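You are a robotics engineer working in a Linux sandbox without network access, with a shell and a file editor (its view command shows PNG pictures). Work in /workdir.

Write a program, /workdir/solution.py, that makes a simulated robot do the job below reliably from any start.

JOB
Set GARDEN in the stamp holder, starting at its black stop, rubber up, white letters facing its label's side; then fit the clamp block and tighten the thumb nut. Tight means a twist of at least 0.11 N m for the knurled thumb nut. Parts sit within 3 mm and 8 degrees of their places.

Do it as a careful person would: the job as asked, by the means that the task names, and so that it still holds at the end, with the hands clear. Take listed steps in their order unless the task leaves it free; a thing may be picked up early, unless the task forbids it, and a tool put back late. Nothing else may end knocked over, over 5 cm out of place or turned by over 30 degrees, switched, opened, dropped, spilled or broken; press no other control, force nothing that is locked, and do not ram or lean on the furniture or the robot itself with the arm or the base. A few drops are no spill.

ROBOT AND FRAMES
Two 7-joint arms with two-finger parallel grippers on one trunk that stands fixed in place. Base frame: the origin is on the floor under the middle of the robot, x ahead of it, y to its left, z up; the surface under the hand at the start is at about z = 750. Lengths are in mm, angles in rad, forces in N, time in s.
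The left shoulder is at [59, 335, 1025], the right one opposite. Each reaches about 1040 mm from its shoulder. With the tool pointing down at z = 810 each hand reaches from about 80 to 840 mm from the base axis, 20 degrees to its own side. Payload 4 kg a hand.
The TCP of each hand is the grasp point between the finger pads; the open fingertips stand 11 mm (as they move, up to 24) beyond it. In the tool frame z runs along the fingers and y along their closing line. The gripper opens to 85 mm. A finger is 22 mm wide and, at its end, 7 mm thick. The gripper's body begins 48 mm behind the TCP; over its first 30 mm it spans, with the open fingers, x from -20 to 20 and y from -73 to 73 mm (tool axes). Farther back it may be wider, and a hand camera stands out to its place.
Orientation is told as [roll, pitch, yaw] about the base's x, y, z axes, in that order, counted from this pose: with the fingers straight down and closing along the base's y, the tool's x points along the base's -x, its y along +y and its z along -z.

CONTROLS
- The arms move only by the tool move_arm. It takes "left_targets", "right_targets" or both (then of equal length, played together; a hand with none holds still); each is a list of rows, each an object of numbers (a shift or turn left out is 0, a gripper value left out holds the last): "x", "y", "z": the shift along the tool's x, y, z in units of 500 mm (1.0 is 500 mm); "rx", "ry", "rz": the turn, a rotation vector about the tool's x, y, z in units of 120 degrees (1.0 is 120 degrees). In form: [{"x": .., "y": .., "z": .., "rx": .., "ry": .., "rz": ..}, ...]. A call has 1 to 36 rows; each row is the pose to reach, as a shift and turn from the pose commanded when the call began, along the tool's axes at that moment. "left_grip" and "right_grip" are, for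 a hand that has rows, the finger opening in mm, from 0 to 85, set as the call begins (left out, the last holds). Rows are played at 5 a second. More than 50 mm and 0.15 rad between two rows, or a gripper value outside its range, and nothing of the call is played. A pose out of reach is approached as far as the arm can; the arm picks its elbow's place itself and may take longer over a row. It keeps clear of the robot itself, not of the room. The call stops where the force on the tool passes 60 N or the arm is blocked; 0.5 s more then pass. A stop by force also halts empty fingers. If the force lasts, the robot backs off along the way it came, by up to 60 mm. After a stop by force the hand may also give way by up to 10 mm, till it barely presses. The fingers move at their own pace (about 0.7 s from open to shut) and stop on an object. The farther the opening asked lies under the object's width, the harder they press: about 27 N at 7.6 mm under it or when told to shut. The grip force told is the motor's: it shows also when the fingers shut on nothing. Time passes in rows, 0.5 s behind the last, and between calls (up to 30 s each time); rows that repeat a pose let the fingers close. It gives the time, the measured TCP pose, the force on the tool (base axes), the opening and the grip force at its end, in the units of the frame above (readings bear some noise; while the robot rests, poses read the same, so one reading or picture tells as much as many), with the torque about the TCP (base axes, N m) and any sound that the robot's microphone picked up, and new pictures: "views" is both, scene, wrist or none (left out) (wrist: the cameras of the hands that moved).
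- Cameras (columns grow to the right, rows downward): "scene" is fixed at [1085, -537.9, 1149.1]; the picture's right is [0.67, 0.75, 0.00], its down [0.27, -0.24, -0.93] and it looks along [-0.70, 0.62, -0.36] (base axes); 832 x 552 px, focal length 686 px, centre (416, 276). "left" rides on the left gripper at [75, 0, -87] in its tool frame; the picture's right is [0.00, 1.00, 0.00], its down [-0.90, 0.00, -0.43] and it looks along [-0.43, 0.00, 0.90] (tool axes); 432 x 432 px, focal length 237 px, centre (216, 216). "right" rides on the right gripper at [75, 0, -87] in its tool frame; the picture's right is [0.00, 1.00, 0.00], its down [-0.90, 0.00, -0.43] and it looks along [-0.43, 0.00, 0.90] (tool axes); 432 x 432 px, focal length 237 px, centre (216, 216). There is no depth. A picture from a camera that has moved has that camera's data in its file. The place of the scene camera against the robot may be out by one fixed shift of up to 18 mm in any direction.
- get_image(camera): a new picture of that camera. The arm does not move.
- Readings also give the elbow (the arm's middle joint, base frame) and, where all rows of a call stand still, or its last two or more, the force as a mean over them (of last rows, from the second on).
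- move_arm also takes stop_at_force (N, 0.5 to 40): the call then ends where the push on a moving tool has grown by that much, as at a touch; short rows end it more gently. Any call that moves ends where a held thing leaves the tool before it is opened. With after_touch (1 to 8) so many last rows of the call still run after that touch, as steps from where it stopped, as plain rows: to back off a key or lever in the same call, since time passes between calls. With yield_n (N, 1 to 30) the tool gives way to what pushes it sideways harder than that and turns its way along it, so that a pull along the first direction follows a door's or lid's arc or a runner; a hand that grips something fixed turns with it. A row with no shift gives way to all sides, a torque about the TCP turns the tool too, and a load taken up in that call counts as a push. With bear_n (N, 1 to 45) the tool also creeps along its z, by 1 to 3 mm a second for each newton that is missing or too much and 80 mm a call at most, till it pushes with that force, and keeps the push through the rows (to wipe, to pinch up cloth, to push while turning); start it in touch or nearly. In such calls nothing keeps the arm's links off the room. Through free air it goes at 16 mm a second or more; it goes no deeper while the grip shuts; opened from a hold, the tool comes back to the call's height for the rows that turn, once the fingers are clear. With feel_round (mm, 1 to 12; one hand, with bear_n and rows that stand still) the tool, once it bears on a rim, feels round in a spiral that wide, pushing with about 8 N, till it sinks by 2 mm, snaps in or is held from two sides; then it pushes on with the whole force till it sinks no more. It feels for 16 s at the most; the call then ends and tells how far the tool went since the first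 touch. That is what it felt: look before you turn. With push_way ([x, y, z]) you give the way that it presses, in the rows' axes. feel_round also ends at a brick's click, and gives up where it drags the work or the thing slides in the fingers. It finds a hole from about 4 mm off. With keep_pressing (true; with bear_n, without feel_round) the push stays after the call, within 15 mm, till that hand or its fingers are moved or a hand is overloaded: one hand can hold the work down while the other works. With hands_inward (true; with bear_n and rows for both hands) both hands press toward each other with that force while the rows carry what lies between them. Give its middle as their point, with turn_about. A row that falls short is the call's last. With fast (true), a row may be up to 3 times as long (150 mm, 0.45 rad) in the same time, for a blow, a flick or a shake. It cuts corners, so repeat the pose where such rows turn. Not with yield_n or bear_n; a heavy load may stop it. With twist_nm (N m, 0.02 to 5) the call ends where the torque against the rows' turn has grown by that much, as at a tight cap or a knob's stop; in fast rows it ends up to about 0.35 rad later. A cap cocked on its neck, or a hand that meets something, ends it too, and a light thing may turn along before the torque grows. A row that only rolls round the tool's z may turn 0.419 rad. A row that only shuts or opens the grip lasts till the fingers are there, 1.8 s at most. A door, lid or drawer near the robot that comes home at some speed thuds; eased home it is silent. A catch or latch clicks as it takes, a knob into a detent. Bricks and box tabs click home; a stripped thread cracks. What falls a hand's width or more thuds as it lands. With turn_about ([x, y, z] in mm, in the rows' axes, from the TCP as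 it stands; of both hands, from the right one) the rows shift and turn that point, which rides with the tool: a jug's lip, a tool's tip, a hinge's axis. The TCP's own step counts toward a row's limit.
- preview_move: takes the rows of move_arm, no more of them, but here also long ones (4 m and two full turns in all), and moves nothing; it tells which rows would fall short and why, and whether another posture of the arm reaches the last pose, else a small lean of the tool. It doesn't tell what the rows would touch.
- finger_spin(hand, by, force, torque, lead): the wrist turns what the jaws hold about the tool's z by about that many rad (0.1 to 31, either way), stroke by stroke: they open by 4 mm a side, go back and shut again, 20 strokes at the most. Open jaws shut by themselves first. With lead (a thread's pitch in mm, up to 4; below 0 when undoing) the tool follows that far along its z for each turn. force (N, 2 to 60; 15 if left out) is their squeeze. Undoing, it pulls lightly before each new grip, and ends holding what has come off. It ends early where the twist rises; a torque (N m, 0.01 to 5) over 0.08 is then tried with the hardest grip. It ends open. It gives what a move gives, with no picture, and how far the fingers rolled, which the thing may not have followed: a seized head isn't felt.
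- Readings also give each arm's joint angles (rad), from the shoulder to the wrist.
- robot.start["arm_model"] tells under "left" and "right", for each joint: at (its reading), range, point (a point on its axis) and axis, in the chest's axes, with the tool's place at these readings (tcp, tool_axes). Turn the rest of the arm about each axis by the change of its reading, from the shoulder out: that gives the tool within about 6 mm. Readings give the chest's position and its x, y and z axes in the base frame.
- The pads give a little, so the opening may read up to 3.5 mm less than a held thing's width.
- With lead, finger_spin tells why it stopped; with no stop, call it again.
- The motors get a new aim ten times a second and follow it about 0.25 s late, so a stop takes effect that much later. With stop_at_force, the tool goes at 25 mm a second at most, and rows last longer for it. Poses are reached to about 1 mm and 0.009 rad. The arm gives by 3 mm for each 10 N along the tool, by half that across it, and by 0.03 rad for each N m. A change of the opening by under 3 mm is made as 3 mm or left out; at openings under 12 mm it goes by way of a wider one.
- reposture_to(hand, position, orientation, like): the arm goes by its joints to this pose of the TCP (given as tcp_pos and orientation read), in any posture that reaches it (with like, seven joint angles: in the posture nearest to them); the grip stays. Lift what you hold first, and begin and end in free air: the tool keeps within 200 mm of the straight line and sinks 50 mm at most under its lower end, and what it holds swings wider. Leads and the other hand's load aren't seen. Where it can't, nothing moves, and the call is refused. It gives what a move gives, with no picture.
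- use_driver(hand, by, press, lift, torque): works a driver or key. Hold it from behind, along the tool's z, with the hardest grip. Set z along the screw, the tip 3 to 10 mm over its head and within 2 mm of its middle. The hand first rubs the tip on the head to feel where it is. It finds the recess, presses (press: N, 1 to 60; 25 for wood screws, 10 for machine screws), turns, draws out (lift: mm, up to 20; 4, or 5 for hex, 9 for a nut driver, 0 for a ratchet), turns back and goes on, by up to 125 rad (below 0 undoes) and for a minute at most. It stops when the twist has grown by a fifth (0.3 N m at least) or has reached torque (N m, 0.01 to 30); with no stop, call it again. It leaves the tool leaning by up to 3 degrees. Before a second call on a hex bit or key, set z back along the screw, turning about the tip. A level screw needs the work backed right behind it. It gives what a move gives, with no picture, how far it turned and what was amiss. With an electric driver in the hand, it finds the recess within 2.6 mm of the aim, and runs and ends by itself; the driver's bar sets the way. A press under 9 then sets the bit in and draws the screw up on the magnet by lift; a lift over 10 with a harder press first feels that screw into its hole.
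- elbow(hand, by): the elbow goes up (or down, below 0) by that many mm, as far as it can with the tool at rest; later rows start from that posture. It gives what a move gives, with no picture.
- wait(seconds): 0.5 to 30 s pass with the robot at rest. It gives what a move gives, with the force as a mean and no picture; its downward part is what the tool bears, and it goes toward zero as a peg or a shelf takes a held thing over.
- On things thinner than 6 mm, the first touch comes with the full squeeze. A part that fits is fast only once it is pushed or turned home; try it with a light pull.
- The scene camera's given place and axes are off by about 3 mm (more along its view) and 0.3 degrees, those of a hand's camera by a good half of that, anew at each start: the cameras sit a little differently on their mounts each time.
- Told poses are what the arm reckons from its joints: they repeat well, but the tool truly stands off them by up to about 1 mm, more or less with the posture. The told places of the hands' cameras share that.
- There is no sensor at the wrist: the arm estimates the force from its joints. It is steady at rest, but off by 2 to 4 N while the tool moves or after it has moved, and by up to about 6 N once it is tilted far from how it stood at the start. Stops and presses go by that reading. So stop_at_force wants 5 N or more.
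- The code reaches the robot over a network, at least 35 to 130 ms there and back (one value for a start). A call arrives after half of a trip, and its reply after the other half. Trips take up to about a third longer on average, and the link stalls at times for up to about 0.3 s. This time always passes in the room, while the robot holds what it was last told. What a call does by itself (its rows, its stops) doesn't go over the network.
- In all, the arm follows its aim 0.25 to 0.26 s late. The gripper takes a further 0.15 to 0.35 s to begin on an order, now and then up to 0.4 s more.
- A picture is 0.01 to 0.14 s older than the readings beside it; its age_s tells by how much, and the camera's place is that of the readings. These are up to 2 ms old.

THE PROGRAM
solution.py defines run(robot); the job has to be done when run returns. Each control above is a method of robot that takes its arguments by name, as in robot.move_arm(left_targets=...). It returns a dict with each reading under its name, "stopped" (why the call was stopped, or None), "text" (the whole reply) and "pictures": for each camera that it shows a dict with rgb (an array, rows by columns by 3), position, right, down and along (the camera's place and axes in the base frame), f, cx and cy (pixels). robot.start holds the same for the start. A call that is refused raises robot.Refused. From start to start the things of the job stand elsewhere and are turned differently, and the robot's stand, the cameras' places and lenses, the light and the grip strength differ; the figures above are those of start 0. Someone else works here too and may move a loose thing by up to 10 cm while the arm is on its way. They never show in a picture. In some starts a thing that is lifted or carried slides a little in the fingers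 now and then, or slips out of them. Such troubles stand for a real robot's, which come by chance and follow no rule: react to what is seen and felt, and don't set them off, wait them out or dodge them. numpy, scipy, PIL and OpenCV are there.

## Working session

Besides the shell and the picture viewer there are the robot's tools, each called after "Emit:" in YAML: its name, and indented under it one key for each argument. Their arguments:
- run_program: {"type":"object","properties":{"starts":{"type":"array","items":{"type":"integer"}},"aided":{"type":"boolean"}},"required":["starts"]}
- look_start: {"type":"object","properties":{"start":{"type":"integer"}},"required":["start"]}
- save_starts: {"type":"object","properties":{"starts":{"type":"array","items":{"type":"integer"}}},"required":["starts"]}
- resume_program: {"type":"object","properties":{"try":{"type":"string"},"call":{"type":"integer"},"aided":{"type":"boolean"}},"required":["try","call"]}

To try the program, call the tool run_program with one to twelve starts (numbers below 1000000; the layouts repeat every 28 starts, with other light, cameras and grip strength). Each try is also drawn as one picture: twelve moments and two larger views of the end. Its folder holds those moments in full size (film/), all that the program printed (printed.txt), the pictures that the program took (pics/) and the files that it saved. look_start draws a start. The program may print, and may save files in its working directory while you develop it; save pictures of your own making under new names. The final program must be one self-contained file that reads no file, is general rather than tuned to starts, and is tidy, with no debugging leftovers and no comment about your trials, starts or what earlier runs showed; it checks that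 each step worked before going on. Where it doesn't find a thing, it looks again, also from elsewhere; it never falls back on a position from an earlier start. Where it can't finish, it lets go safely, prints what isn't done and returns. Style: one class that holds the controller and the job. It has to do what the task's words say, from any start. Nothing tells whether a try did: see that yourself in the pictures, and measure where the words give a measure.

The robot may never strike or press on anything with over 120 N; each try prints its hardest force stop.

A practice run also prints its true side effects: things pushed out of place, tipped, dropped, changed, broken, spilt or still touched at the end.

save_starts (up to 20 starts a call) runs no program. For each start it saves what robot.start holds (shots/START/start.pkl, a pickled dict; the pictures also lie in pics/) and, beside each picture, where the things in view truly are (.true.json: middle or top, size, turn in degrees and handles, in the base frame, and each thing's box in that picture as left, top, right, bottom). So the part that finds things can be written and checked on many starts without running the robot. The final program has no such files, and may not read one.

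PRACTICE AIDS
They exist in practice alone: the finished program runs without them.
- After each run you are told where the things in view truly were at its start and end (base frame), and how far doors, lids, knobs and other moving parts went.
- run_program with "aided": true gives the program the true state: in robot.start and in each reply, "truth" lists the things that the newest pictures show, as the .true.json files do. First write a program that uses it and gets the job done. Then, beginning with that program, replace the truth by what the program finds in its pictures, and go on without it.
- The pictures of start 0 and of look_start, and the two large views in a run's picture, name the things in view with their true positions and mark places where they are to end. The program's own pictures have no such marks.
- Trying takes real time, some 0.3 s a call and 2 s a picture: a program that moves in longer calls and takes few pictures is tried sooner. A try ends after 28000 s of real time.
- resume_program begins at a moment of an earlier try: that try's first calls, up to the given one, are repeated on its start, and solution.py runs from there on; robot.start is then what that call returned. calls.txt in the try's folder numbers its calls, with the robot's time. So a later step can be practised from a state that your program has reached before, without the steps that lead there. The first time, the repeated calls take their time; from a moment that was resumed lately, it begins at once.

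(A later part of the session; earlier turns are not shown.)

```bash
cd /workdir; wc -l src/*; cat src/a_geom.py src/d_find.py
```

```text
  201 src/a_geom.py
  207 src/b_models.py
  232 src/c_vision.py
  196 src/d_find.py
  252 src/e_plan.py
  551 src/f_job.py
 1639 total
"""Sets GARDEN in the stamp holder, fits the clamp block and tightens the thumb nut.

Every part is found by fitting a model of its edges and colours to the pictures of the hand
cameras. Lengths are in mm and angles in rad. A pose is a 4 x 4 matrix in the base frame.
"""
import contextlib
import functools
import itertools
from types import SimpleNamespace

import cv2
import numpy as np
from scipy.optimize import linear_sum_assignment
from scipy.spatial.transform import Rotation

WORD = "GARDEN"
HANDS = ("left", "right")
X, Y, Z = np.eye(3)

# The table and the craft board on it.
TABLE_Z = 750.0
BOARD_SIZE = np.array([580.0, 235.0, 9.0])
BOARD_Z = TABLE_Z + BOARD_SIZE[2]
SAFE_Z = BOARD_Z + 58.0

# The holder's frame has its origin in the middle of its bounding box, x from the stop to the
# stud and the label on the -y side. A block's z points to its rubber, its white letter to -y.
SIZES = {"block": (20.0, 20.0, 33.0), "clamp": (64.0, 20.0, 17.0), "nut": (21.5, 21.5, 12.7),
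         "holder": (200.0, 44.0, 40.0), "board": tuple(BOARD_SIZE)}
FLOOR_Z, RAIL_Z, STOP_Z, STUD_Z = -6.0, 2.3, 10.2, 20.0
STOP_X, STUD_X = -90.5, 63.6
CHANNEL, RAIL, RUBBER = 21.0, 4.0, (18.6, 2.0)


# ------------------------------------------------------------------------------------ geometry

def turn(axis, angle):
    """The rotation matrix (or one for each angle) about an axis."""
    return Rotation.from_rotvec(np.multiply.outer(angle, axis)).as_matrix()


def pose_of(place=(0, 0, 0), axes=np.eye(3)):
    """The pose (or an array of them) with a place and axes."""
    pose = np.zeros(np.broadcast_shapes(np.shape(place)[:-1], np.shape(axes)[:-2]) + (4, 4))
    pose[..., :3, :3], pose[..., :3, 3], pose[..., 3, 3] = axes, place, 1
    return pose


def twist(six):
    """The pose of a shift followed by a rotation vector."""
    return pose_of(six[:3], Rotation.from_rotvec(six[3:]).as_matrix())


def untwist(pose):
    return np.r_[pose[:3, 3], Rotation.from_matrix(pose[:3, :3]).as_rotvec()]


def inverse(pose):
    return np.linalg.inv(pose)


def apply(pose, points):
    """The points as a pose (or each of an array of poses) carries them."""
    place = pose[:3, 3] if pose.ndim == 2 else pose[..., None, :3, 3]
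    return points @ np.swapaxes(pose[..., :3, :3], -1, -2) + place


def shifted(pose, shift):
    """The pose moved along the base's axes."""
    return pose_of(pose[..., :3, 3] + shift, pose[..., :3, :3])


def unit(vectors):
    return vectors / np.maximum(np.linalg.norm(vectors, axis=-1, keepdims=True), 1e-9)


def dot(a, b):
    return (a * b).sum(-1)


def angle_between(a, b):
    return np.arccos(np.clip(dot(unit(a), unit(b)), -1, 1))


def swing(a, b):
    """The shortest rotation vector that takes direction a to direction b."""
    return unit(np.cross(a, b)) * angle_between(a, b)


def grid(xs, ys):
    return np.stack(np.meshgrid(xs, ys, indexing="ij"), -1).reshape(-1, 2)


def corners(boxes):
    """The eight corners of each box; a box is its lowest and its highest corner."""
    pick = np.array(list(itertools.product((0, 1), repeat=3)))
    return np.asarray(boxes, float)[:, pick, np.arange(3)]


def skin(boxes, spacing):
    """Points on the surfaces of boxes, no farther apart than the spacing."""
    points = []
    for low, high in boxes:
        lines = [np.linspace(a, b, int(np.ceil((b - a) / spacing)) + 1) for a, b in zip(low, high)]
        block = np.stack(np.meshgrid(*lines), -1).reshape(-1, 3)
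        points.append(block[((block == low) | (block == high)).any(1)])
    return np.concatenate(points)


def crosses(points, eye, boxes):
    """Whether the line from each point to the eye passes through one of the boxes."""
    ray = (eye - points)[:, None] + 1e-9
    near = (boxes[:, 0] + 0.3 - points[:, None]) / ray
    far = (boxes[:, 1] - 0.3 - points[:, None]) / ray
    enter, leave = np.minimum(near, far).max(-1), np.maximum(near, far).min(-1)
    return ((enter < leave) & (leave > 0) & (enter < 1)).any(-1)


# ------------------------------------------------------------------------------ gripper and arm

DOWN = np.diag([-1.0, 1.0, -1.0])
CAMERA_AT = np.array([75.0, 0.0, -87.0])
OPEN = 85.0


def tip_length(opening):
    """How far the fingertips stand beyond the TCP."""
    return float(np.interp(opening, (0, 12, 20, 30, 44, 54, 64, 75, 85),
                           (24.4, 24.6, 24.3, 23.6, 22.1, 20.4, 18.1, 14.9, 11.2)))


def finger_boxes(opening):
    """The two fingers with their linkages, as boxes in the tool frame."""
    tip, inner = tip_length(opening), opening / 2
    one = np.array([[(-11, inner, tip - 38), (11, inner + 7.5, tip)],
                    [(-8, inner + 4, tip - 46), (8, inner + 13.5, tip - 6)],
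                    [(-16, inner, tip - 58), (16, inner + 32, tip - 44)],
                    [(-20, min(inner, 26), -80), (20, min(inner + 52, 73), tip - 54)]])
    return np.concatenate([one, np.sort(one * (1, -1, 1), axis=1)])


def gripper_boxes(opening):
    """Fingers, palm, body, camera and wrist, as boxes in the tool frame."""
    return np.concatenate([finger_boxes(opening), [[(-20, -40, -80), (20, 40, -48)],
                                                   [(-65, -48, -160), (42, 48, -78)],
                                                   [(40, -22, -135), (100, 22, -80)],
                                                   [(-50, -50, -330), (50, 50, -160)]]])


def arm_geometry(model, chest):
    """The shoulder's place and the lengths of the links, from the robot's own arm model."""
    points = np.array(model["point"])
    return SimpleNamespace(
        shoulder=apply(chest, np.r_[points[0, :2], points[1, 2]]),
        upper=np.linalg.norm(points[3] - points[1]), fore=np.linalg.norm(points[5] - points[3]),
        hand=np.linalg.norm(model["tcp"] - points[5]), shunned=[],
        roll_sign=np.sign(np.dot(model["axis"][6], model["tool_axes"][2])))


def posture(arm, tools):
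    """How an arm stands, elbow up, with its tool at some poses."""
    along = tools[..., :3, 2]
    wrist = tools[..., :3, 3] - arm.hand * along
    length = np.linalg.norm(wrist - arm.shoulder, axis=-1)
    out = unit(wrist - arm.shoulder)
    up = unit(Z - out[..., 2:] * out)
    dip = np.arccos(np.clip((arm.fore ** 2 + length ** 2 - arm.upper ** 2) / (2 * arm.fore * length), -1, 1))
    fore = np.cos(dip)[..., None] * out - np.sin(dip)[..., None] * up
    under = -np.sin(dip)[..., None] * out - np.cos(dip)[..., None] * up
    return SimpleNamespace(
        wrist=wrist, elbow=wrist - arm.fore * fore, length=length, spare=arm.upper + arm.fore - length,
        bend=angle_between(fore, along), swivel=angle_between(under, along - dot(along, fore)[..., None] * fore),
        roll=-np.arctan2(dot(fore, tools[..., :3, 1]), dot(fore, tools[..., :3, 0])))


def strain(arm, tools):
    """Zero for poses that suit the arm, more near its limits and infinite beyond them."""
    at = posture(arm, tools)
    cost = np.maximum([1 - at.spare / 60, np.abs(at.roll) - 2.0, 0.8 - at.bend, at.swivel - 1.3], 0).sum(0)
    within = ((at.spare > 16) & (at.length > 300) & (at.bend > 0.45) & (at.bend < 1.85) & (at.swivel < 1.9)
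              & (np.abs(at.roll) < 2.55))
    return np.where(within, cost, np.inf)


def raised(tools, points, way=Z, height=SAFE_Z):
    """Tool poses, moved along a way as far as it takes to have some points at a height or over it."""
    lack = np.maximum(height - apply(tools, points)[..., 2].min(-1), 0)
    return shifted(tools, way * (lack / np.maximum(way[..., 2], 0.2))[..., None])


def between(start, goal, roll=None, step=35.0):
    """Poses at even steps from start to goal; roll picks the way round about the tool's z."""
    lean = swing(start[:3, 2], goal[:3, 2])
    rest = (Rotation.from_rotvec(lean).as_matrix() @ start[:3, :3]).T @ goal[:3, :3]
    spin = np.arctan2(rest[1, 0], rest[0, 0])
    if roll is not None:
        spin += 2 * np.pi * round((roll - spin) / (2 * np.pi))
    shift = goal[:3, 3] - start[:3, 3]
    count = int(max(np.linalg.norm(shift) / step, np.hypot(np.linalg.norm(lean), spin) / 0.14)) + 1
    shares = np.arange(1, count + 1) / count
    return pose_of(start[:3, 3] + np.outer(shares, shift), turn(lean, shares) @ start[:3, :3] @ turn(Z, shares * spin))


# The ways a part can rest: its axes, the range of its heading and the step to search it with.
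ON_SIDE = turn(X, np.pi / 2)
RESTS = {"block": ((np.eye(3), 90, 15), (ON_SIDE @ ON_SIDE, 90, 15), (ON_SIDE, 360, 12)),
         "clamp": ((np.eye(3), 180, 7.5), (ON_SIDE, 180, 7.5)),
         "nut": ((np.eye(3), 1, 1), (ON_SIDE, 180, 15)), "holder": ((np.eye(3), 360, 3),)}
TINTS = {"block": ("red", "wood", "dark"), "clamp": ("grey",), "nut": ("brass", "wood"),
         "holder": ("brown",)}
# How freely a fit may move a part, by where it is: in mm along some axes and round them at its rim.
LOOSE = (3, 3, 2.5, 2.5, 2.5, 3)
RESTING = (3, 3, 0.2, 0.08, 0.08, 3)
IN_CHANNEL = (1.5, 0.4, 0.2, 0.1, 0.1, 0.3)
ON_STUD = (0.4, 0.4, 3, 0.1, 0.1, 0.1)
IN_FINGERS = (2, 1, 0.5, 0.1, 1, 0.1)


def match(model, poses, views, samples=None, **how):
    """How well the views bear out each pose, from 0 to 1; fewer samples give a quick guess."""
    model = SimpleNamespace(**{name: rows[:samples] for name, rows in vars(model).items()})
    edges, colours, _ = evidence(model, poses, views, **how)
    return edges * (0.25 + 0.75 * colours)


def sight_masks(part, views, others):
    """For each view, which of a part's samples are hidden neither by itself nor by anything else."""
    points = np.r_[part.model.points, part.model.spots]
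    return [in_sight(view, apply(part.pose, points), part, others)
            & ~crosses(points, apply(inverse(part.pose), view.camera[:3, 3]), part.model.boxes)
            for view in views]


def rate(part, views, others):
    """Notes how well the views bear a part out, and how many of its edge samples they show.

    Its presence leans less on colours than its match does, since glare may wash them out.
    """
    edges, colours, shown = evidence(part.model, part.pose[None], views, True, sight_masks(part, views, others))
    part.match, part.presence = edges[0] * (0.25 + 0.75 * colours[0]), edges[0] * (0.6 + 0.4 * colours[0])
    part.shown = shown[0]


def fit(part, views, others, play, axes=np.eye(3), starts=None):
    """Fits a part within some play: by random trials that close in, then by its edges."""
    prior = rest, _, spread = prior_of(part, play, axes)
    masks = sight_masks(part, views, others) if starts is None else None
    poses = rest[None] if starts is None else starts
    noise = np.random.default_rng(0).normal(size=(4, 400, 6)) * spread * (np.array(play) > 0.5)
    for steps, scale, sharp in zip(noise, (1, 0.6, 0.35, 0.2), (False, False, True, True)):
        steps[:len(poses)] = 0
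        poses = poses[np.arange(len(steps)) % len(poses)]
        poses = pose_of(poses[:, :3, 3] + scale * steps[:, :3] @ axes.T,
                        Rotation.from_rotvec(scale * steps[:, 3:] @ axes.T).as_matrix() @ poses[:, :3, :3])
        turned = Rotation.from_matrix(poses[:, :3, :3] @ rest[:3, :3].T).as_rotvec()
        away = ((np.c_[(poses[:, :3, 3] - rest[:3, 3]) @ axes, turned @ axes] / spread) ** 2).sum(1) * (starts is None)
        poses = poses[np.argsort(0.02 * away - match(part.model, poses, views, sharp=sharp, masks=masks))[:10]]
    part.pose = poses[0]
    adjust([part], [prior if starts is None else prior_of(part, play)], views, others)
    rate(part, views, others)


def lay_flat(part):
    """Puts a part squarely on the board or the table, if that is where it all but is."""
    axes = level(part.kind, part.pose)
    ground = part.pose[2, 3] - half_extent(part.kind, axes, Z)
    surface = BOARD_Z if ground > BOARD_Z - 4.5 else TABLE_Z
    lean = angle_between(axes[2], part.pose[2, :3])
    if abs(ground - surface) < 2.5 and lean < 1.8 / np.linalg.norm(solid(part.kind)[1, 1:]):
        part.pose = pose_of(part.pose[:3, 3] + (surface - ground) * Z, axes)


def likely_places(kind, board, views, places):
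    """Those places where the views show the part's colours with edges nearby."""
    points = settle(kind, board, places, np.eye(3))[:, :3, 3] - (kind == "holder") * 6 * Z
    votes, seen = np.zeros(len(places)), np.zeros(len(places))
    for view in views:
        tint = np.float32(view.colours[[LAYERS.index(name) for name in TINTS[kind]]]).max(0)
        busy = cv2.dilate(np.float32(view.wide).max(0), np.ones((25, 25))) > 0.25
        pixels, depth = project(view, points)
        layers = np.dstack([cv2.dilate(tint, np.ones((5, 5))) * busy * view.free, view.free])
        vote, free = sample(layers, pixels).T * ((depth > 40) & (depth < 400))
        votes, seen = votes + vote, seen + free
    return places[votes > 0.55 * seen + 0.01]


def within(part, places, margin):
    """Which places lie over a part, or within a margin of it."""
    points = np.concatenate([places[..., :2], np.full(places.shape[:-1] + (1,), part.pose[2, 3])], -1)
    local = (points - part.pose[:3, 3]) @ level(part.kind, part.pose)
    return (np.abs(local) < solid(part.kind)[1] + margin).all(-1)


def search(kind, model, board, views, places, others, count):
    """Up to so many separate parts of a kind near the places, fitted and ranked by their match."""
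    holders = [other for other in others if other.kind == "holder"]
    on_holder = places[within(holders[0], places, 0)] if holders else places[:0]
    places = likely_places(kind, board, views, places)
    axes = np.concatenate([turn(Z, np.radians(np.arange(0, span, step))) @ rest
                           for rest, span, step in RESTS[kind]])
    if not len(places):
        return []
    poses = [settle(kind, board, places.repeat(len(axes), 0), np.tile(axes, (len(places), 1, 1)))]
    for holder, floor in itertools.product(holders, (FLOOR_Z, RAIL_Z)):
        heights = holder.pose[2, 3] + floor + half_extent(kind, axes, Z)
        middles = np.c_[on_holder, np.zeros(len(on_holder))][:, None] + heights[:, None] * Z
        poses.append(pose_of(middles, axes).reshape(-1, 4, 4))
    poses = np.concatenate(poses)
    for other in others:
        poses = poses[~inside(other, poses[:, :3, 3], 3)]
    for samples, keep in ((16, 30000), (45, 3000), (None, 1500)):
        poses = poses[np.argsort(-match(model, poses, views, samples))[:keep]]
    found = []
    while len(poses) and len(found) < count:
        here = np.linalg.norm(poses[:, :2, 3] - poses[0, :2, 3], axis=1) < 14
        part = part_of(kind, poses[0], model)
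        fit(part, views, others, LOOSE, starts=poses[here][:10])
        lay_flat(part)
        fit(part, views, others, RESTING)
        found.append(part)
        poses = poses[~here]
    return sorted(found, key=lambda part: -part.match)


def inside(part, points, margin=0.0):
    """Which points lie in a part, or within a margin of it."""
    local = apply(inverse(part.pose), points)[..., None, :]
    return ((local > part.model.boxes[:, 0] - margin) & (local < part.model.boxes[:, 1] + margin)).all(-1).any(-1)


def credit(part, board):
    """How far to believe in a part that a search has turned up."""
    aloft = part.pose[2, 3] - half_extent(part.kind, part.pose[:3, :3], Z) > BOARD_Z + 3
    astray = max(past_edge(board, part.pose[:3, 3])[0] - 40, 0)
    return part.match * part.shown / (part.shown + 25) * (0.8 if aloft else 1) - astray / 800


def overlap(one, other):
    """Whether the core of either part lies in the other."""
    return any(inside(a, apply(b.pose, 0.5 * corners(b.model.boxes[:1])[0] + 0.5 * b.model.boxes[0].mean(0))).any()
               for a, b in ((one, other), (other, one)))


def find_board(views, near=None):
    """The board's best pose on a grid: all over the table, or close round an earlier guess."""
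    if near is None:
        places = grid(np.arange(400, 900, 14.0), np.arange(-400, 400, 14.0))
        axes = turn(Z, np.radians(np.arange(0, 180, 4)))
    else:
        places = near[:2, 3] + grid(*[np.arange(-42, 43, 3.0)] * 2)
        axes = turn(Z, np.radians(np.arange(-7, 7.1, 0.7))) @ near[:3, :3]
    poses = pose_of(np.insert(places, 2, (TABLE_Z + BOARD_Z) / 2, 1)[:, None], axes).reshape(-1, 4, 4)
    edges, colours, _ = evidence(MODELS["board"], poses, views)
    best = (colours + (0 if near is None else 0.3) * edges).argmax()
    board = part_of("board", poses[best])
    board.match = colours[best]
    return board


FACES = block_faces()


def read_block(part, view, others):
    """A view's votes for each of a block's eight turns and each letter."""
    votes = np.zeros((len(TURNS), len(LETTERS)))
    for (k, spin), (points, normal, patterns) in itertools.product(enumerate(TURNS), FACES):
        pose = part.pose @ spin
        points = apply(pose, points)
        facing = unit(view.camera[:3, 3] - points.mean((0, 1))) @ pose[:3, :3] @ normal
        if facing < 0.2 or not in_sight(view, points[3::7, 3::7].reshape(-1, 3), part, others).all():
            continue
        pixels, depth = project(view, points)
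        rgb = sample(view.rgb, pixels) + 4
        windows = np.lib.stride_tricks.sliding_window_view(rgb[..., 0], (29, 29)).reshape(49, -1)
        likeness = np.maximum(standardised(windows) @ patterns.T, 0).max(0)
        red, green = rgb[5:-5, 5:-5, 0], rgb[5:-5, 5:-5, 1]
        contrast = np.clip((red.std() / red.mean() - 0.16) * 10, -1, 1)
        detail = min(1.0, facing * (200 / depth.mean()) ** 2)
        votes[k] -= detail * max(contrast, 0) * np.log(1.05 - likeness ** 2)
        mark = np.clip(np.log(red.mean() / green.mean()) * 5 - 2.2, -1, 1) if normal[2] else contrast
        votes[k] += min(1.0, 3 * detail) * mark
    return votes


def name_blocks(blocks):
    """Gives each block the letter and the turn that the votes speak for, and notes how sure that is."""
    votes = np.array([block.votes.max(0) for block in blocks])
    rows, letters = linear_sum_assignment(-votes)
    for row, letter in zip(rows, letters):
        block, rival = blocks[row], votes.copy()
        rival[row, letter] = -1e3
        turns = np.argsort(-block.votes[:, letter])
        block.name = LETTERS[letter]
        block.sure_letter = votes[rows, letters].sum() - rival[linear_sum_assignment(-rival)].sum()
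        block.sure_turn = block.votes[turns[0], letter] - block.votes[turns[1], letter]
        block.pose = block.pose @ TURNS[turns[0]]
        block.votes = block.votes[[np.abs(TURNS[turns[0]] @ spin - TURNS).sum((1, 2)).argmin() for spin in TURNS]]
```

```bash
cd /workdir; cat src/e_plan.py
```

```text
# ------------------------------------------------------------------------------ planning the moves

ORDER = [*WORD, "clamp", "nut"]
GAP = 13.0
OUTLINE = corners(np.r_[gripper_boxes(20), finger_boxes(OPEN)]).reshape(-1, 3)
SKINS = {kind: skin(MODELS[kind].boxes if kind == "holder" else [solid(kind)], 1.0)
         for kind in ("block", "clamp", "nut", "holder")}
MAP_CORNER, MAP_SIZE = np.array([150.0, -750.0]), np.array([950, 1500])
# The room that the fingers need along the holder, in its frame.
LANE = (-90, -30, 3), (80, 30, 40)
# The turns after which a part is as good as before.
SYMMETRIES = {"block": np.eye(4)[None], "holder": np.eye(4)[None], "clamp": np.array(TURNS[::2]),
              "nut": np.array([flip @ spin for flip in TURNS[::4]
                               for spin in pose_of(axes=turn(Z, np.radians(np.arange(0, 360, 15))))])}


def upright_turns(kind):
    return SYMMETRIES[kind][SYMMETRIES[kind][:, 2, 2] > 0]


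def place_of(name):
    """Where a letter, the clamp or the nut belongs, in the holder's frame."""
    if name in WORD:
        width, _, height = SIZES["block"]
        return pose_of((STOP_X + (WORD.index(name) + 0.5) * width, 0, FLOOR_Z + height / 2))
    return pose_of((STUD_X, 0, FLOOR_Z + (name == "nut") * SIZES["clamp"][2] + SIZES[name][2] / 2))


@functools.lru_cache(None)
def gripper_skin(width):
    """Points on the fingers, as they close on a part of this width, and on the rest of the hand."""
    boxes = gripper_boxes(width + GAP)
    return (skin(np.r_[finger_boxes(width)[[0, 4]], boxes[[0, 1, 4, 5]]], 6.5),
            skin(boxes[[2, 3, 6, 7, 8, 9, 10]], 20))


def grasps_of(kind, closings, depths, offsets, leans=(0, 15, 35)):
    """The tool poses in a part's frame by which it can be held, with their widths and costs.

    The fingertips pass the middle by one of the depths, unless the ground under the part forbids it.
    """
    half, rows = solid(kind)[1], []
    ups = [Z] if kind == "holder" else np.r_[np.eye(3), -np.eye(3)]
    for across, up, depth, lean, way, offset, flip in itertools.product(
            closings, ups, depths, leans, (1, -1), offsets, (1, -1)):
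        variants = (lean > 0 and offset != 0) + (lean > 30 and depth != depths[0])
        if up @ across or (way < 0 and not lean) or (variants and kind != "holder"):
            continue
        side, sine, cosine = way * np.cross(across, up), np.sin(np.radians(lean)), np.cos(np.radians(lean))
        back, width = cosine * up + sine * side, 2 * half @ across
        tip = (max(-depth * cosine, 1.3 + 11 * sine - half @ np.abs(up)) * up + offset * side
               + (lean > 30) * max(-depth * sine, 1.3 + 11 * cosine - half @ np.abs(side)) * side)
        pose = pose_of(tip + back * tip_length(width), np.c_[np.cross(back, flip * across), flip * across, -back])
        final = (depth, lean, across[1], up[2], tip[0]) == (depths[0], 0, 1, 1, 4 if kind == "block" else 0)
        cost = (tip @ side / 30) ** 2 + 0.4 * (depth != depths[0]) + 0.3 * (width > 25)
        rows.append((pose, width, cost, final))
    return SimpleNamespace(**dict(zip(("poses", "widths", "costs", "final"), map(np.array, zip(*rows)))))


def subset(grasps, which):
    return SimpleNamespace(**{name: rows[which] for name, rows in vars(grasps).items()})


def holder_grasps():
    """The grasps to carry the holder by, and those that keep it still clear of the turning hand."""
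    grasps = grasps_of("holder", [Y], (17, 13), (-88, -30, -12, 0, 12, 30, 88), (0, 15, 25, 35, 55))
    body = apply(grasps.poses, gripper_skin(SIZES["holder"][1])[1])
    over = (np.abs(body[..., 0]) < 105) & (np.abs(body[..., 1]) < 20) & (body[..., 2] < 31)
    apart = np.hypot(body[..., 0] - STUD_X, body[..., 1]).min(1)
    return (subset(grasps, ~over.any(1) & which) for which in (True, apart > 135))


GRASPS = {"block": grasps_of("block", [X, Y, Z], (3, -1), (0, 4, -4)),
          "clamp": grasps_of("clamp", [X, Y, Z], (-1, -2.5), [0]), "nut": grasps_of("nut", [Y, Z], (3.8, 0), [0])}
GRASPS["holder"], STEADYING = holder_grasps()
# The tool's place for turning the nut, in the holder's frame, with its fingertips just over the clamp.
TURNING = pose_of((STUD_X, 0, FLOOR_Z + SIZES["clamp"][2] + 2.5 + tip_length(SIZES["nut"][0])), DOWN)


def cells(points):
    index = (points[..., :2] - MAP_CORNER + 0.5).astype(np.int32).clip(0, MAP_SIZE - 1)
    return index[..., 0], index[..., 1]


def grown(heights, radius):
    return cv2.dilate(heights, cv2.getStructuringElement(cv2.MORPH_ELLIPSE, (2 * radius + 1,) * 2))


def relief_of(board, things):
    """Maps of the work place: heights as they are and with a margin, and the way to the next thing.

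    With the margin, the table beside and behind the board counts as cluttered.
    """
    rim = apply(board, corners([solid("board")])[0, [1, 3, 7, 5]])
    off_board, tops = np.ones(MAP_SIZE, np.uint8), np.zeros(MAP_SIZE, np.float32)
    cv2.fillConvexPoly(off_board, np.transpose(cells(rim)[::-1]).copy(), 0)
    ground = grown(np.float32(BOARD_Z - BOARD_SIZE[2] * off_board), 1)
    clutter = np.clip((cv2.distanceTransform(off_board, cv2.DIST_L2, 3) - 45) / 2, 0, 45)
    clutter[:cells(rim)[0].min()] = 0
    for thing in things:
        points = apply(thing.pose, SKINS[thing.kind])
        np.maximum.at(tops, cells(points), points[:, 2])
    return SimpleNamespace(board=board, tight=np.maximum(ground, grown(tops, 1)),
                           wide=np.maximum(ground + clutter, grown(tops, 7) + 4),
                           room=cv2.distanceTransform(np.uint8(tops == 0), cv2.DIST_L2, 5))


def headroom(heights, poses, points):
    """For each pose, how far the lowest of its points stays over a map of heights."""
    chunks = (apply(np.float32(some), np.float32(points)) for some in np.array_split(poses, len(poses) // 500 + 1))
    return np.concatenate([(world[..., 2] - heights[cells(world)]).min(-1) for world in chunks])


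def reach_costs(arm, tools):
    """The strain of poses and of the way up from them; those near a failed one cost more."""
    costs = np.maximum(strain(arm, tools), strain(arm, shifted(tools, 50 * Z)))
    for failed in arm.shunned:
        near = np.linalg.norm(tools[..., :3, 3] - failed[:3, 3], axis=-1) < 25
        costs = costs + 2.0 * (near & ((tools[..., :3, :3] * failed[:3, :3]).sum((-1, -2)) > 2.9))
    return costs


def grasp_costs(arms, relief, grasps, poses):
    """The cost of holding a part at each pose, with each hand, by each grasp."""
    tools = poses[:, None] @ grasps.poses
    costs = np.full((len(HANDS),) + tools.shape[:2], np.inf)
    for width in set(grasps.widths):
        which = (tools[..., 2, 2] < -0.5) & (np.abs(tools[..., 2, 1]) < 0.5) & (grasps.widths == width)
        some, (fingers, body) = tools[which], gripper_skin(width)
        cost = np.array([reach_costs(arms[hand], some) for hand in HANDS])
        cost += 1.5 * (1 + some[:, 2, 2]) + np.abs(some[:, 2, 1])
        for heights, points, least, price in ((relief.wide, body, 3, np.inf), (relief.tight, fingers, 1, np.inf),
                                              (relief.wide, fingers, 1, 0.7), (relief.wide, body, 12, 0.2)):
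            live = np.flatnonzero(np.isfinite(cost).any(0))
            cost[:, live[headroom(heights, some[live], points) < least]] += price
        costs[:, which] = cost
    return costs.transpose(1, 0, 2)


def resting_poses(kind, relief):
    """Poses on free spots of the board where a part may be set down on its way."""
    places = apply(relief.board, np.insert(grid(np.arange(-250, 251, 10), np.arange(-85, 86, 10)), 2, 0, 1))[:, :2]
    room, spots = relief.room[cells(places)], []
    while room.max() > np.linalg.norm(solid(kind)[1]) + 12 and len(spots) < 24:
        spots.append(places[room.argmax()])
        room = np.where(np.linalg.norm(places - spots[-1], axis=1) < 40, 0, room)
    sides = {"block": TURNS[:4], "clamp": TURNS[:1], "nut": TURNS[1:2]}[kind]
    rests = [np.eye(3)] + [ON_SIDE @ side[:3, :3] for side in sides]
    axes = np.concatenate([turn(Z, np.radians(np.arange(0, 360, 30))) @ rest for rest in rests])
    return settle(kind, relief.board, np.reshape(spots, (-1, 2)).repeat(len(axes), 0),
                  np.tile(axes, (len(spots), 1, 1)))


def ways_to_take(part):
    """The poses that a part may be taken for, and their costs: a tipped one also counts as half righted."""
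    tilt = untwist(pose_of(axes=level(part.kind, part.pose) @ part.pose[:3, :3].T))[3:]
    shares = np.array([0, 0.5] if np.linalg.norm(tilt) > 0.1 else [0])
    pivot = pose_of(apply(part.pose, part.model.boxes[0].mean(0)))
    poses = pivot @ pose_of(axes=turn(tilt, shares)) @ inverse(pivot) @ part.pose
    turns = upright_turns(part.kind) if part.sided else SYMMETRIES[part.kind]
    return (poses[:, None] @ turns).reshape(-1, 4, 4), 2 * shares.repeat(len(turns))


def plan_move(arms, relief, part, goals, arriving):
    """The first move of the cheapest way to one of the goals, by way of rests on the board if need be.

    Arriving is the cost of reaching each goal with each hand by each grasp.
    """
    grasps, (starts, misfits) = GRASPS[part.kind], ways_to_take(part)
    leaving = grasp_costs(arms, relief, grasps, starts) + grasps.costs + misfits[:, None, None]
    ends, onward = goals, arriving
    if (leaving.min(0) + arriving.min(0)).min() > 2.2 and part.kind != "holder":
        rests = resting_poses(part.kind, relief)
        detour = sum(np.linalg.norm(rests[:, :3, 3] - end[:3, 3], axis=1) for end in (part.pose, goals[0])) / 800
        holding = grasp_costs(arms, relief, grasps, rests)
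        ends = np.r_[goals, rests]
        for _ in range(3):
            left = (holding + grasps.costs + onward.min(0)).min((1, 2)) + 1.5 + detour
            onward = np.r_[arriving, holding + left[:, None, None]]
    total = leaving.min(0) + onward.min(0)
    if not np.isfinite(total.min()):
        return None
    hand, k = np.unravel_index(total.argmin(), total.shape)
    end = onward[:, hand, k].argmin()
    return SimpleNamespace(hand=HANDS[hand], grasp=grasps.poses[k], width=grasps.widths[k], cost=total.min(),
                           start=starts[leaving[:, hand, k].argmin()], end=ends[end], last=end < len(goals))


def seating_costs(arms, kind, goals):
    """The cost of putting a part into the holder, at each goal, with each hand, by each grasp."""
    grasps = GRASPS[kind]
    costs = np.stack([reach_costs(arms[hand], goals[:, None] @ grasps.poses) for hand in HANDS], 1)
    costs += 0.3 * (grasps.poses[:, 0, 0] < 0) * (kind == "block")
    return np.where(grasps.final & (goals[:, None, None, 2, 2] * grasps.poses[:, 2, 2] < -0.9), costs, np.inf)


def tightening_costs(arms, relief, holders, spare):
    """For each pose of the holder, the cost of each hand steadying it by each grasp while the other turns."""
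    costs = grasp_costs(arms, relief, STEADYING, holders) if relief else np.stack(
        [reach_costs(arms[hand], holders[:, None] @ STEADYING.poses) for hand in HANDS], 1)
    for k, (helper, turner) in enumerate((HANDS, HANDS[::-1])):
        turning = posture(arms[turner], holders[:, None] @ TURNING)
        apart = (posture(arms[helper], holders[:, None] @ STEADYING.poses).wrist - turning.wrist)[..., 1]
        costs[:, k] += np.where((apart * (1 - 2 * k) > 135 + spare) & (turning.spare > spare), 0, np.inf)
    return costs


def work_costs(arms, relief, holders, spare):
    """How ill each pose of the holder suits the job, with some mm of reach and room to spare."""
    feet = apply(holders, corners([[(-70 - spare / 2, -12, 0), (55 + spare / 2, 12, 0)]])[0])
    fine = (past_edge(relief.board, feet)[0].max(1) < 0) & (holders[:, 2, 2] > 0.998)
    costs = np.where(fine, tightening_costs(arms, None, holders, spare).min((1, 2)), np.inf)
    for name in (WORD[0], WORD[2], WORD[-1]):
        tools = holders @ pose_of(place_of(name)[:3, 3] + 30 * Z, DOWN)
        reach = np.max([posture(arms[hand], tools).spare for hand in HANDS], 0)
        costs += np.where(reach > spare + 8, np.maximum(1 - reach / 80, 0) / 2, np.inf)
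    live = np.flatnonzero(np.isfinite(costs))
    costs[live[headroom(relief.tight, holders[live], skin([LANE], 8)) < 0]] = np.inf
    return costs


def in_lane(holder, part):
    points = apply(inverse(holder.pose) @ part.pose, SKINS[part.kind])
    return ((points > LANE[0]) & (points < LANE[1])).all(1).any()


def work_poses(arms, relief, lasting, holder):
    """The best poses to bring the holder to, and their costs; lasting maps what will stay on the board."""
    places = apply(relief.board, np.insert(grid(np.arange(-260, 261, 8), np.arange(-92, 93, 8)), 2, 0, 1))[:, :2]
    turns = np.radians(np.arange(-180, 180, 7.5))
    axes = turn(Z, turns) @ level("holder", holder.pose)
    poses = pose_of(np.insert(places, 2, BOARD_Z + STUD_Z, 1)[:, None], axes).reshape(-1, 4, 4)
    costs = np.linalg.norm(poses[:, :2, 3] - holder.pose[:2, 3], axis=1) / 100 + np.tile(np.abs(turns), len(places))
    room = relief.room[cells(apply(poses, np.linspace(-84 * X, 84 * X, 12)))].min(1) - SIZES["holder"][1] / 2
    poses, costs = poses[room > 10], (costs + np.maximum(28 - room, 0) / 15)[room > 10]
    costs += work_costs(arms, relief, poses, 45)
    best = np.argsort(costs)[:600]
    costs = costs[best] + tightening_costs(arms, lasting, poses[best], 45).min((1, 2)) / 2
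    return poses[best], costs


def viewpoints(point, heading, distance):
    """Tool poses from which the hand's camera looks at a point, and how far each is from the one asked."""
    swerves, leans = grid(np.radians(np.arange(-180, 180, 15)), (0, 0.2, 0.4, 0.6)).T
    sight = CAMERA_AT + distance * unit(Z - 0.2 * X)
    for hand, side in zip(HANDS, (1, -1)):
        out = unit((point - (0, 330 * side, 0)) * (1, 1, 0))
        axes = turn(np.cross(out, Z), leans) @ turn(Z, heading + swerves) @ DOWN
        costs = np.abs(swerves) + 2 * leans + max(0, -side * point[1]) / 150
        yield hand, raised(pose_of(point - axes @ sight, axes), OUTLINE), costs
```

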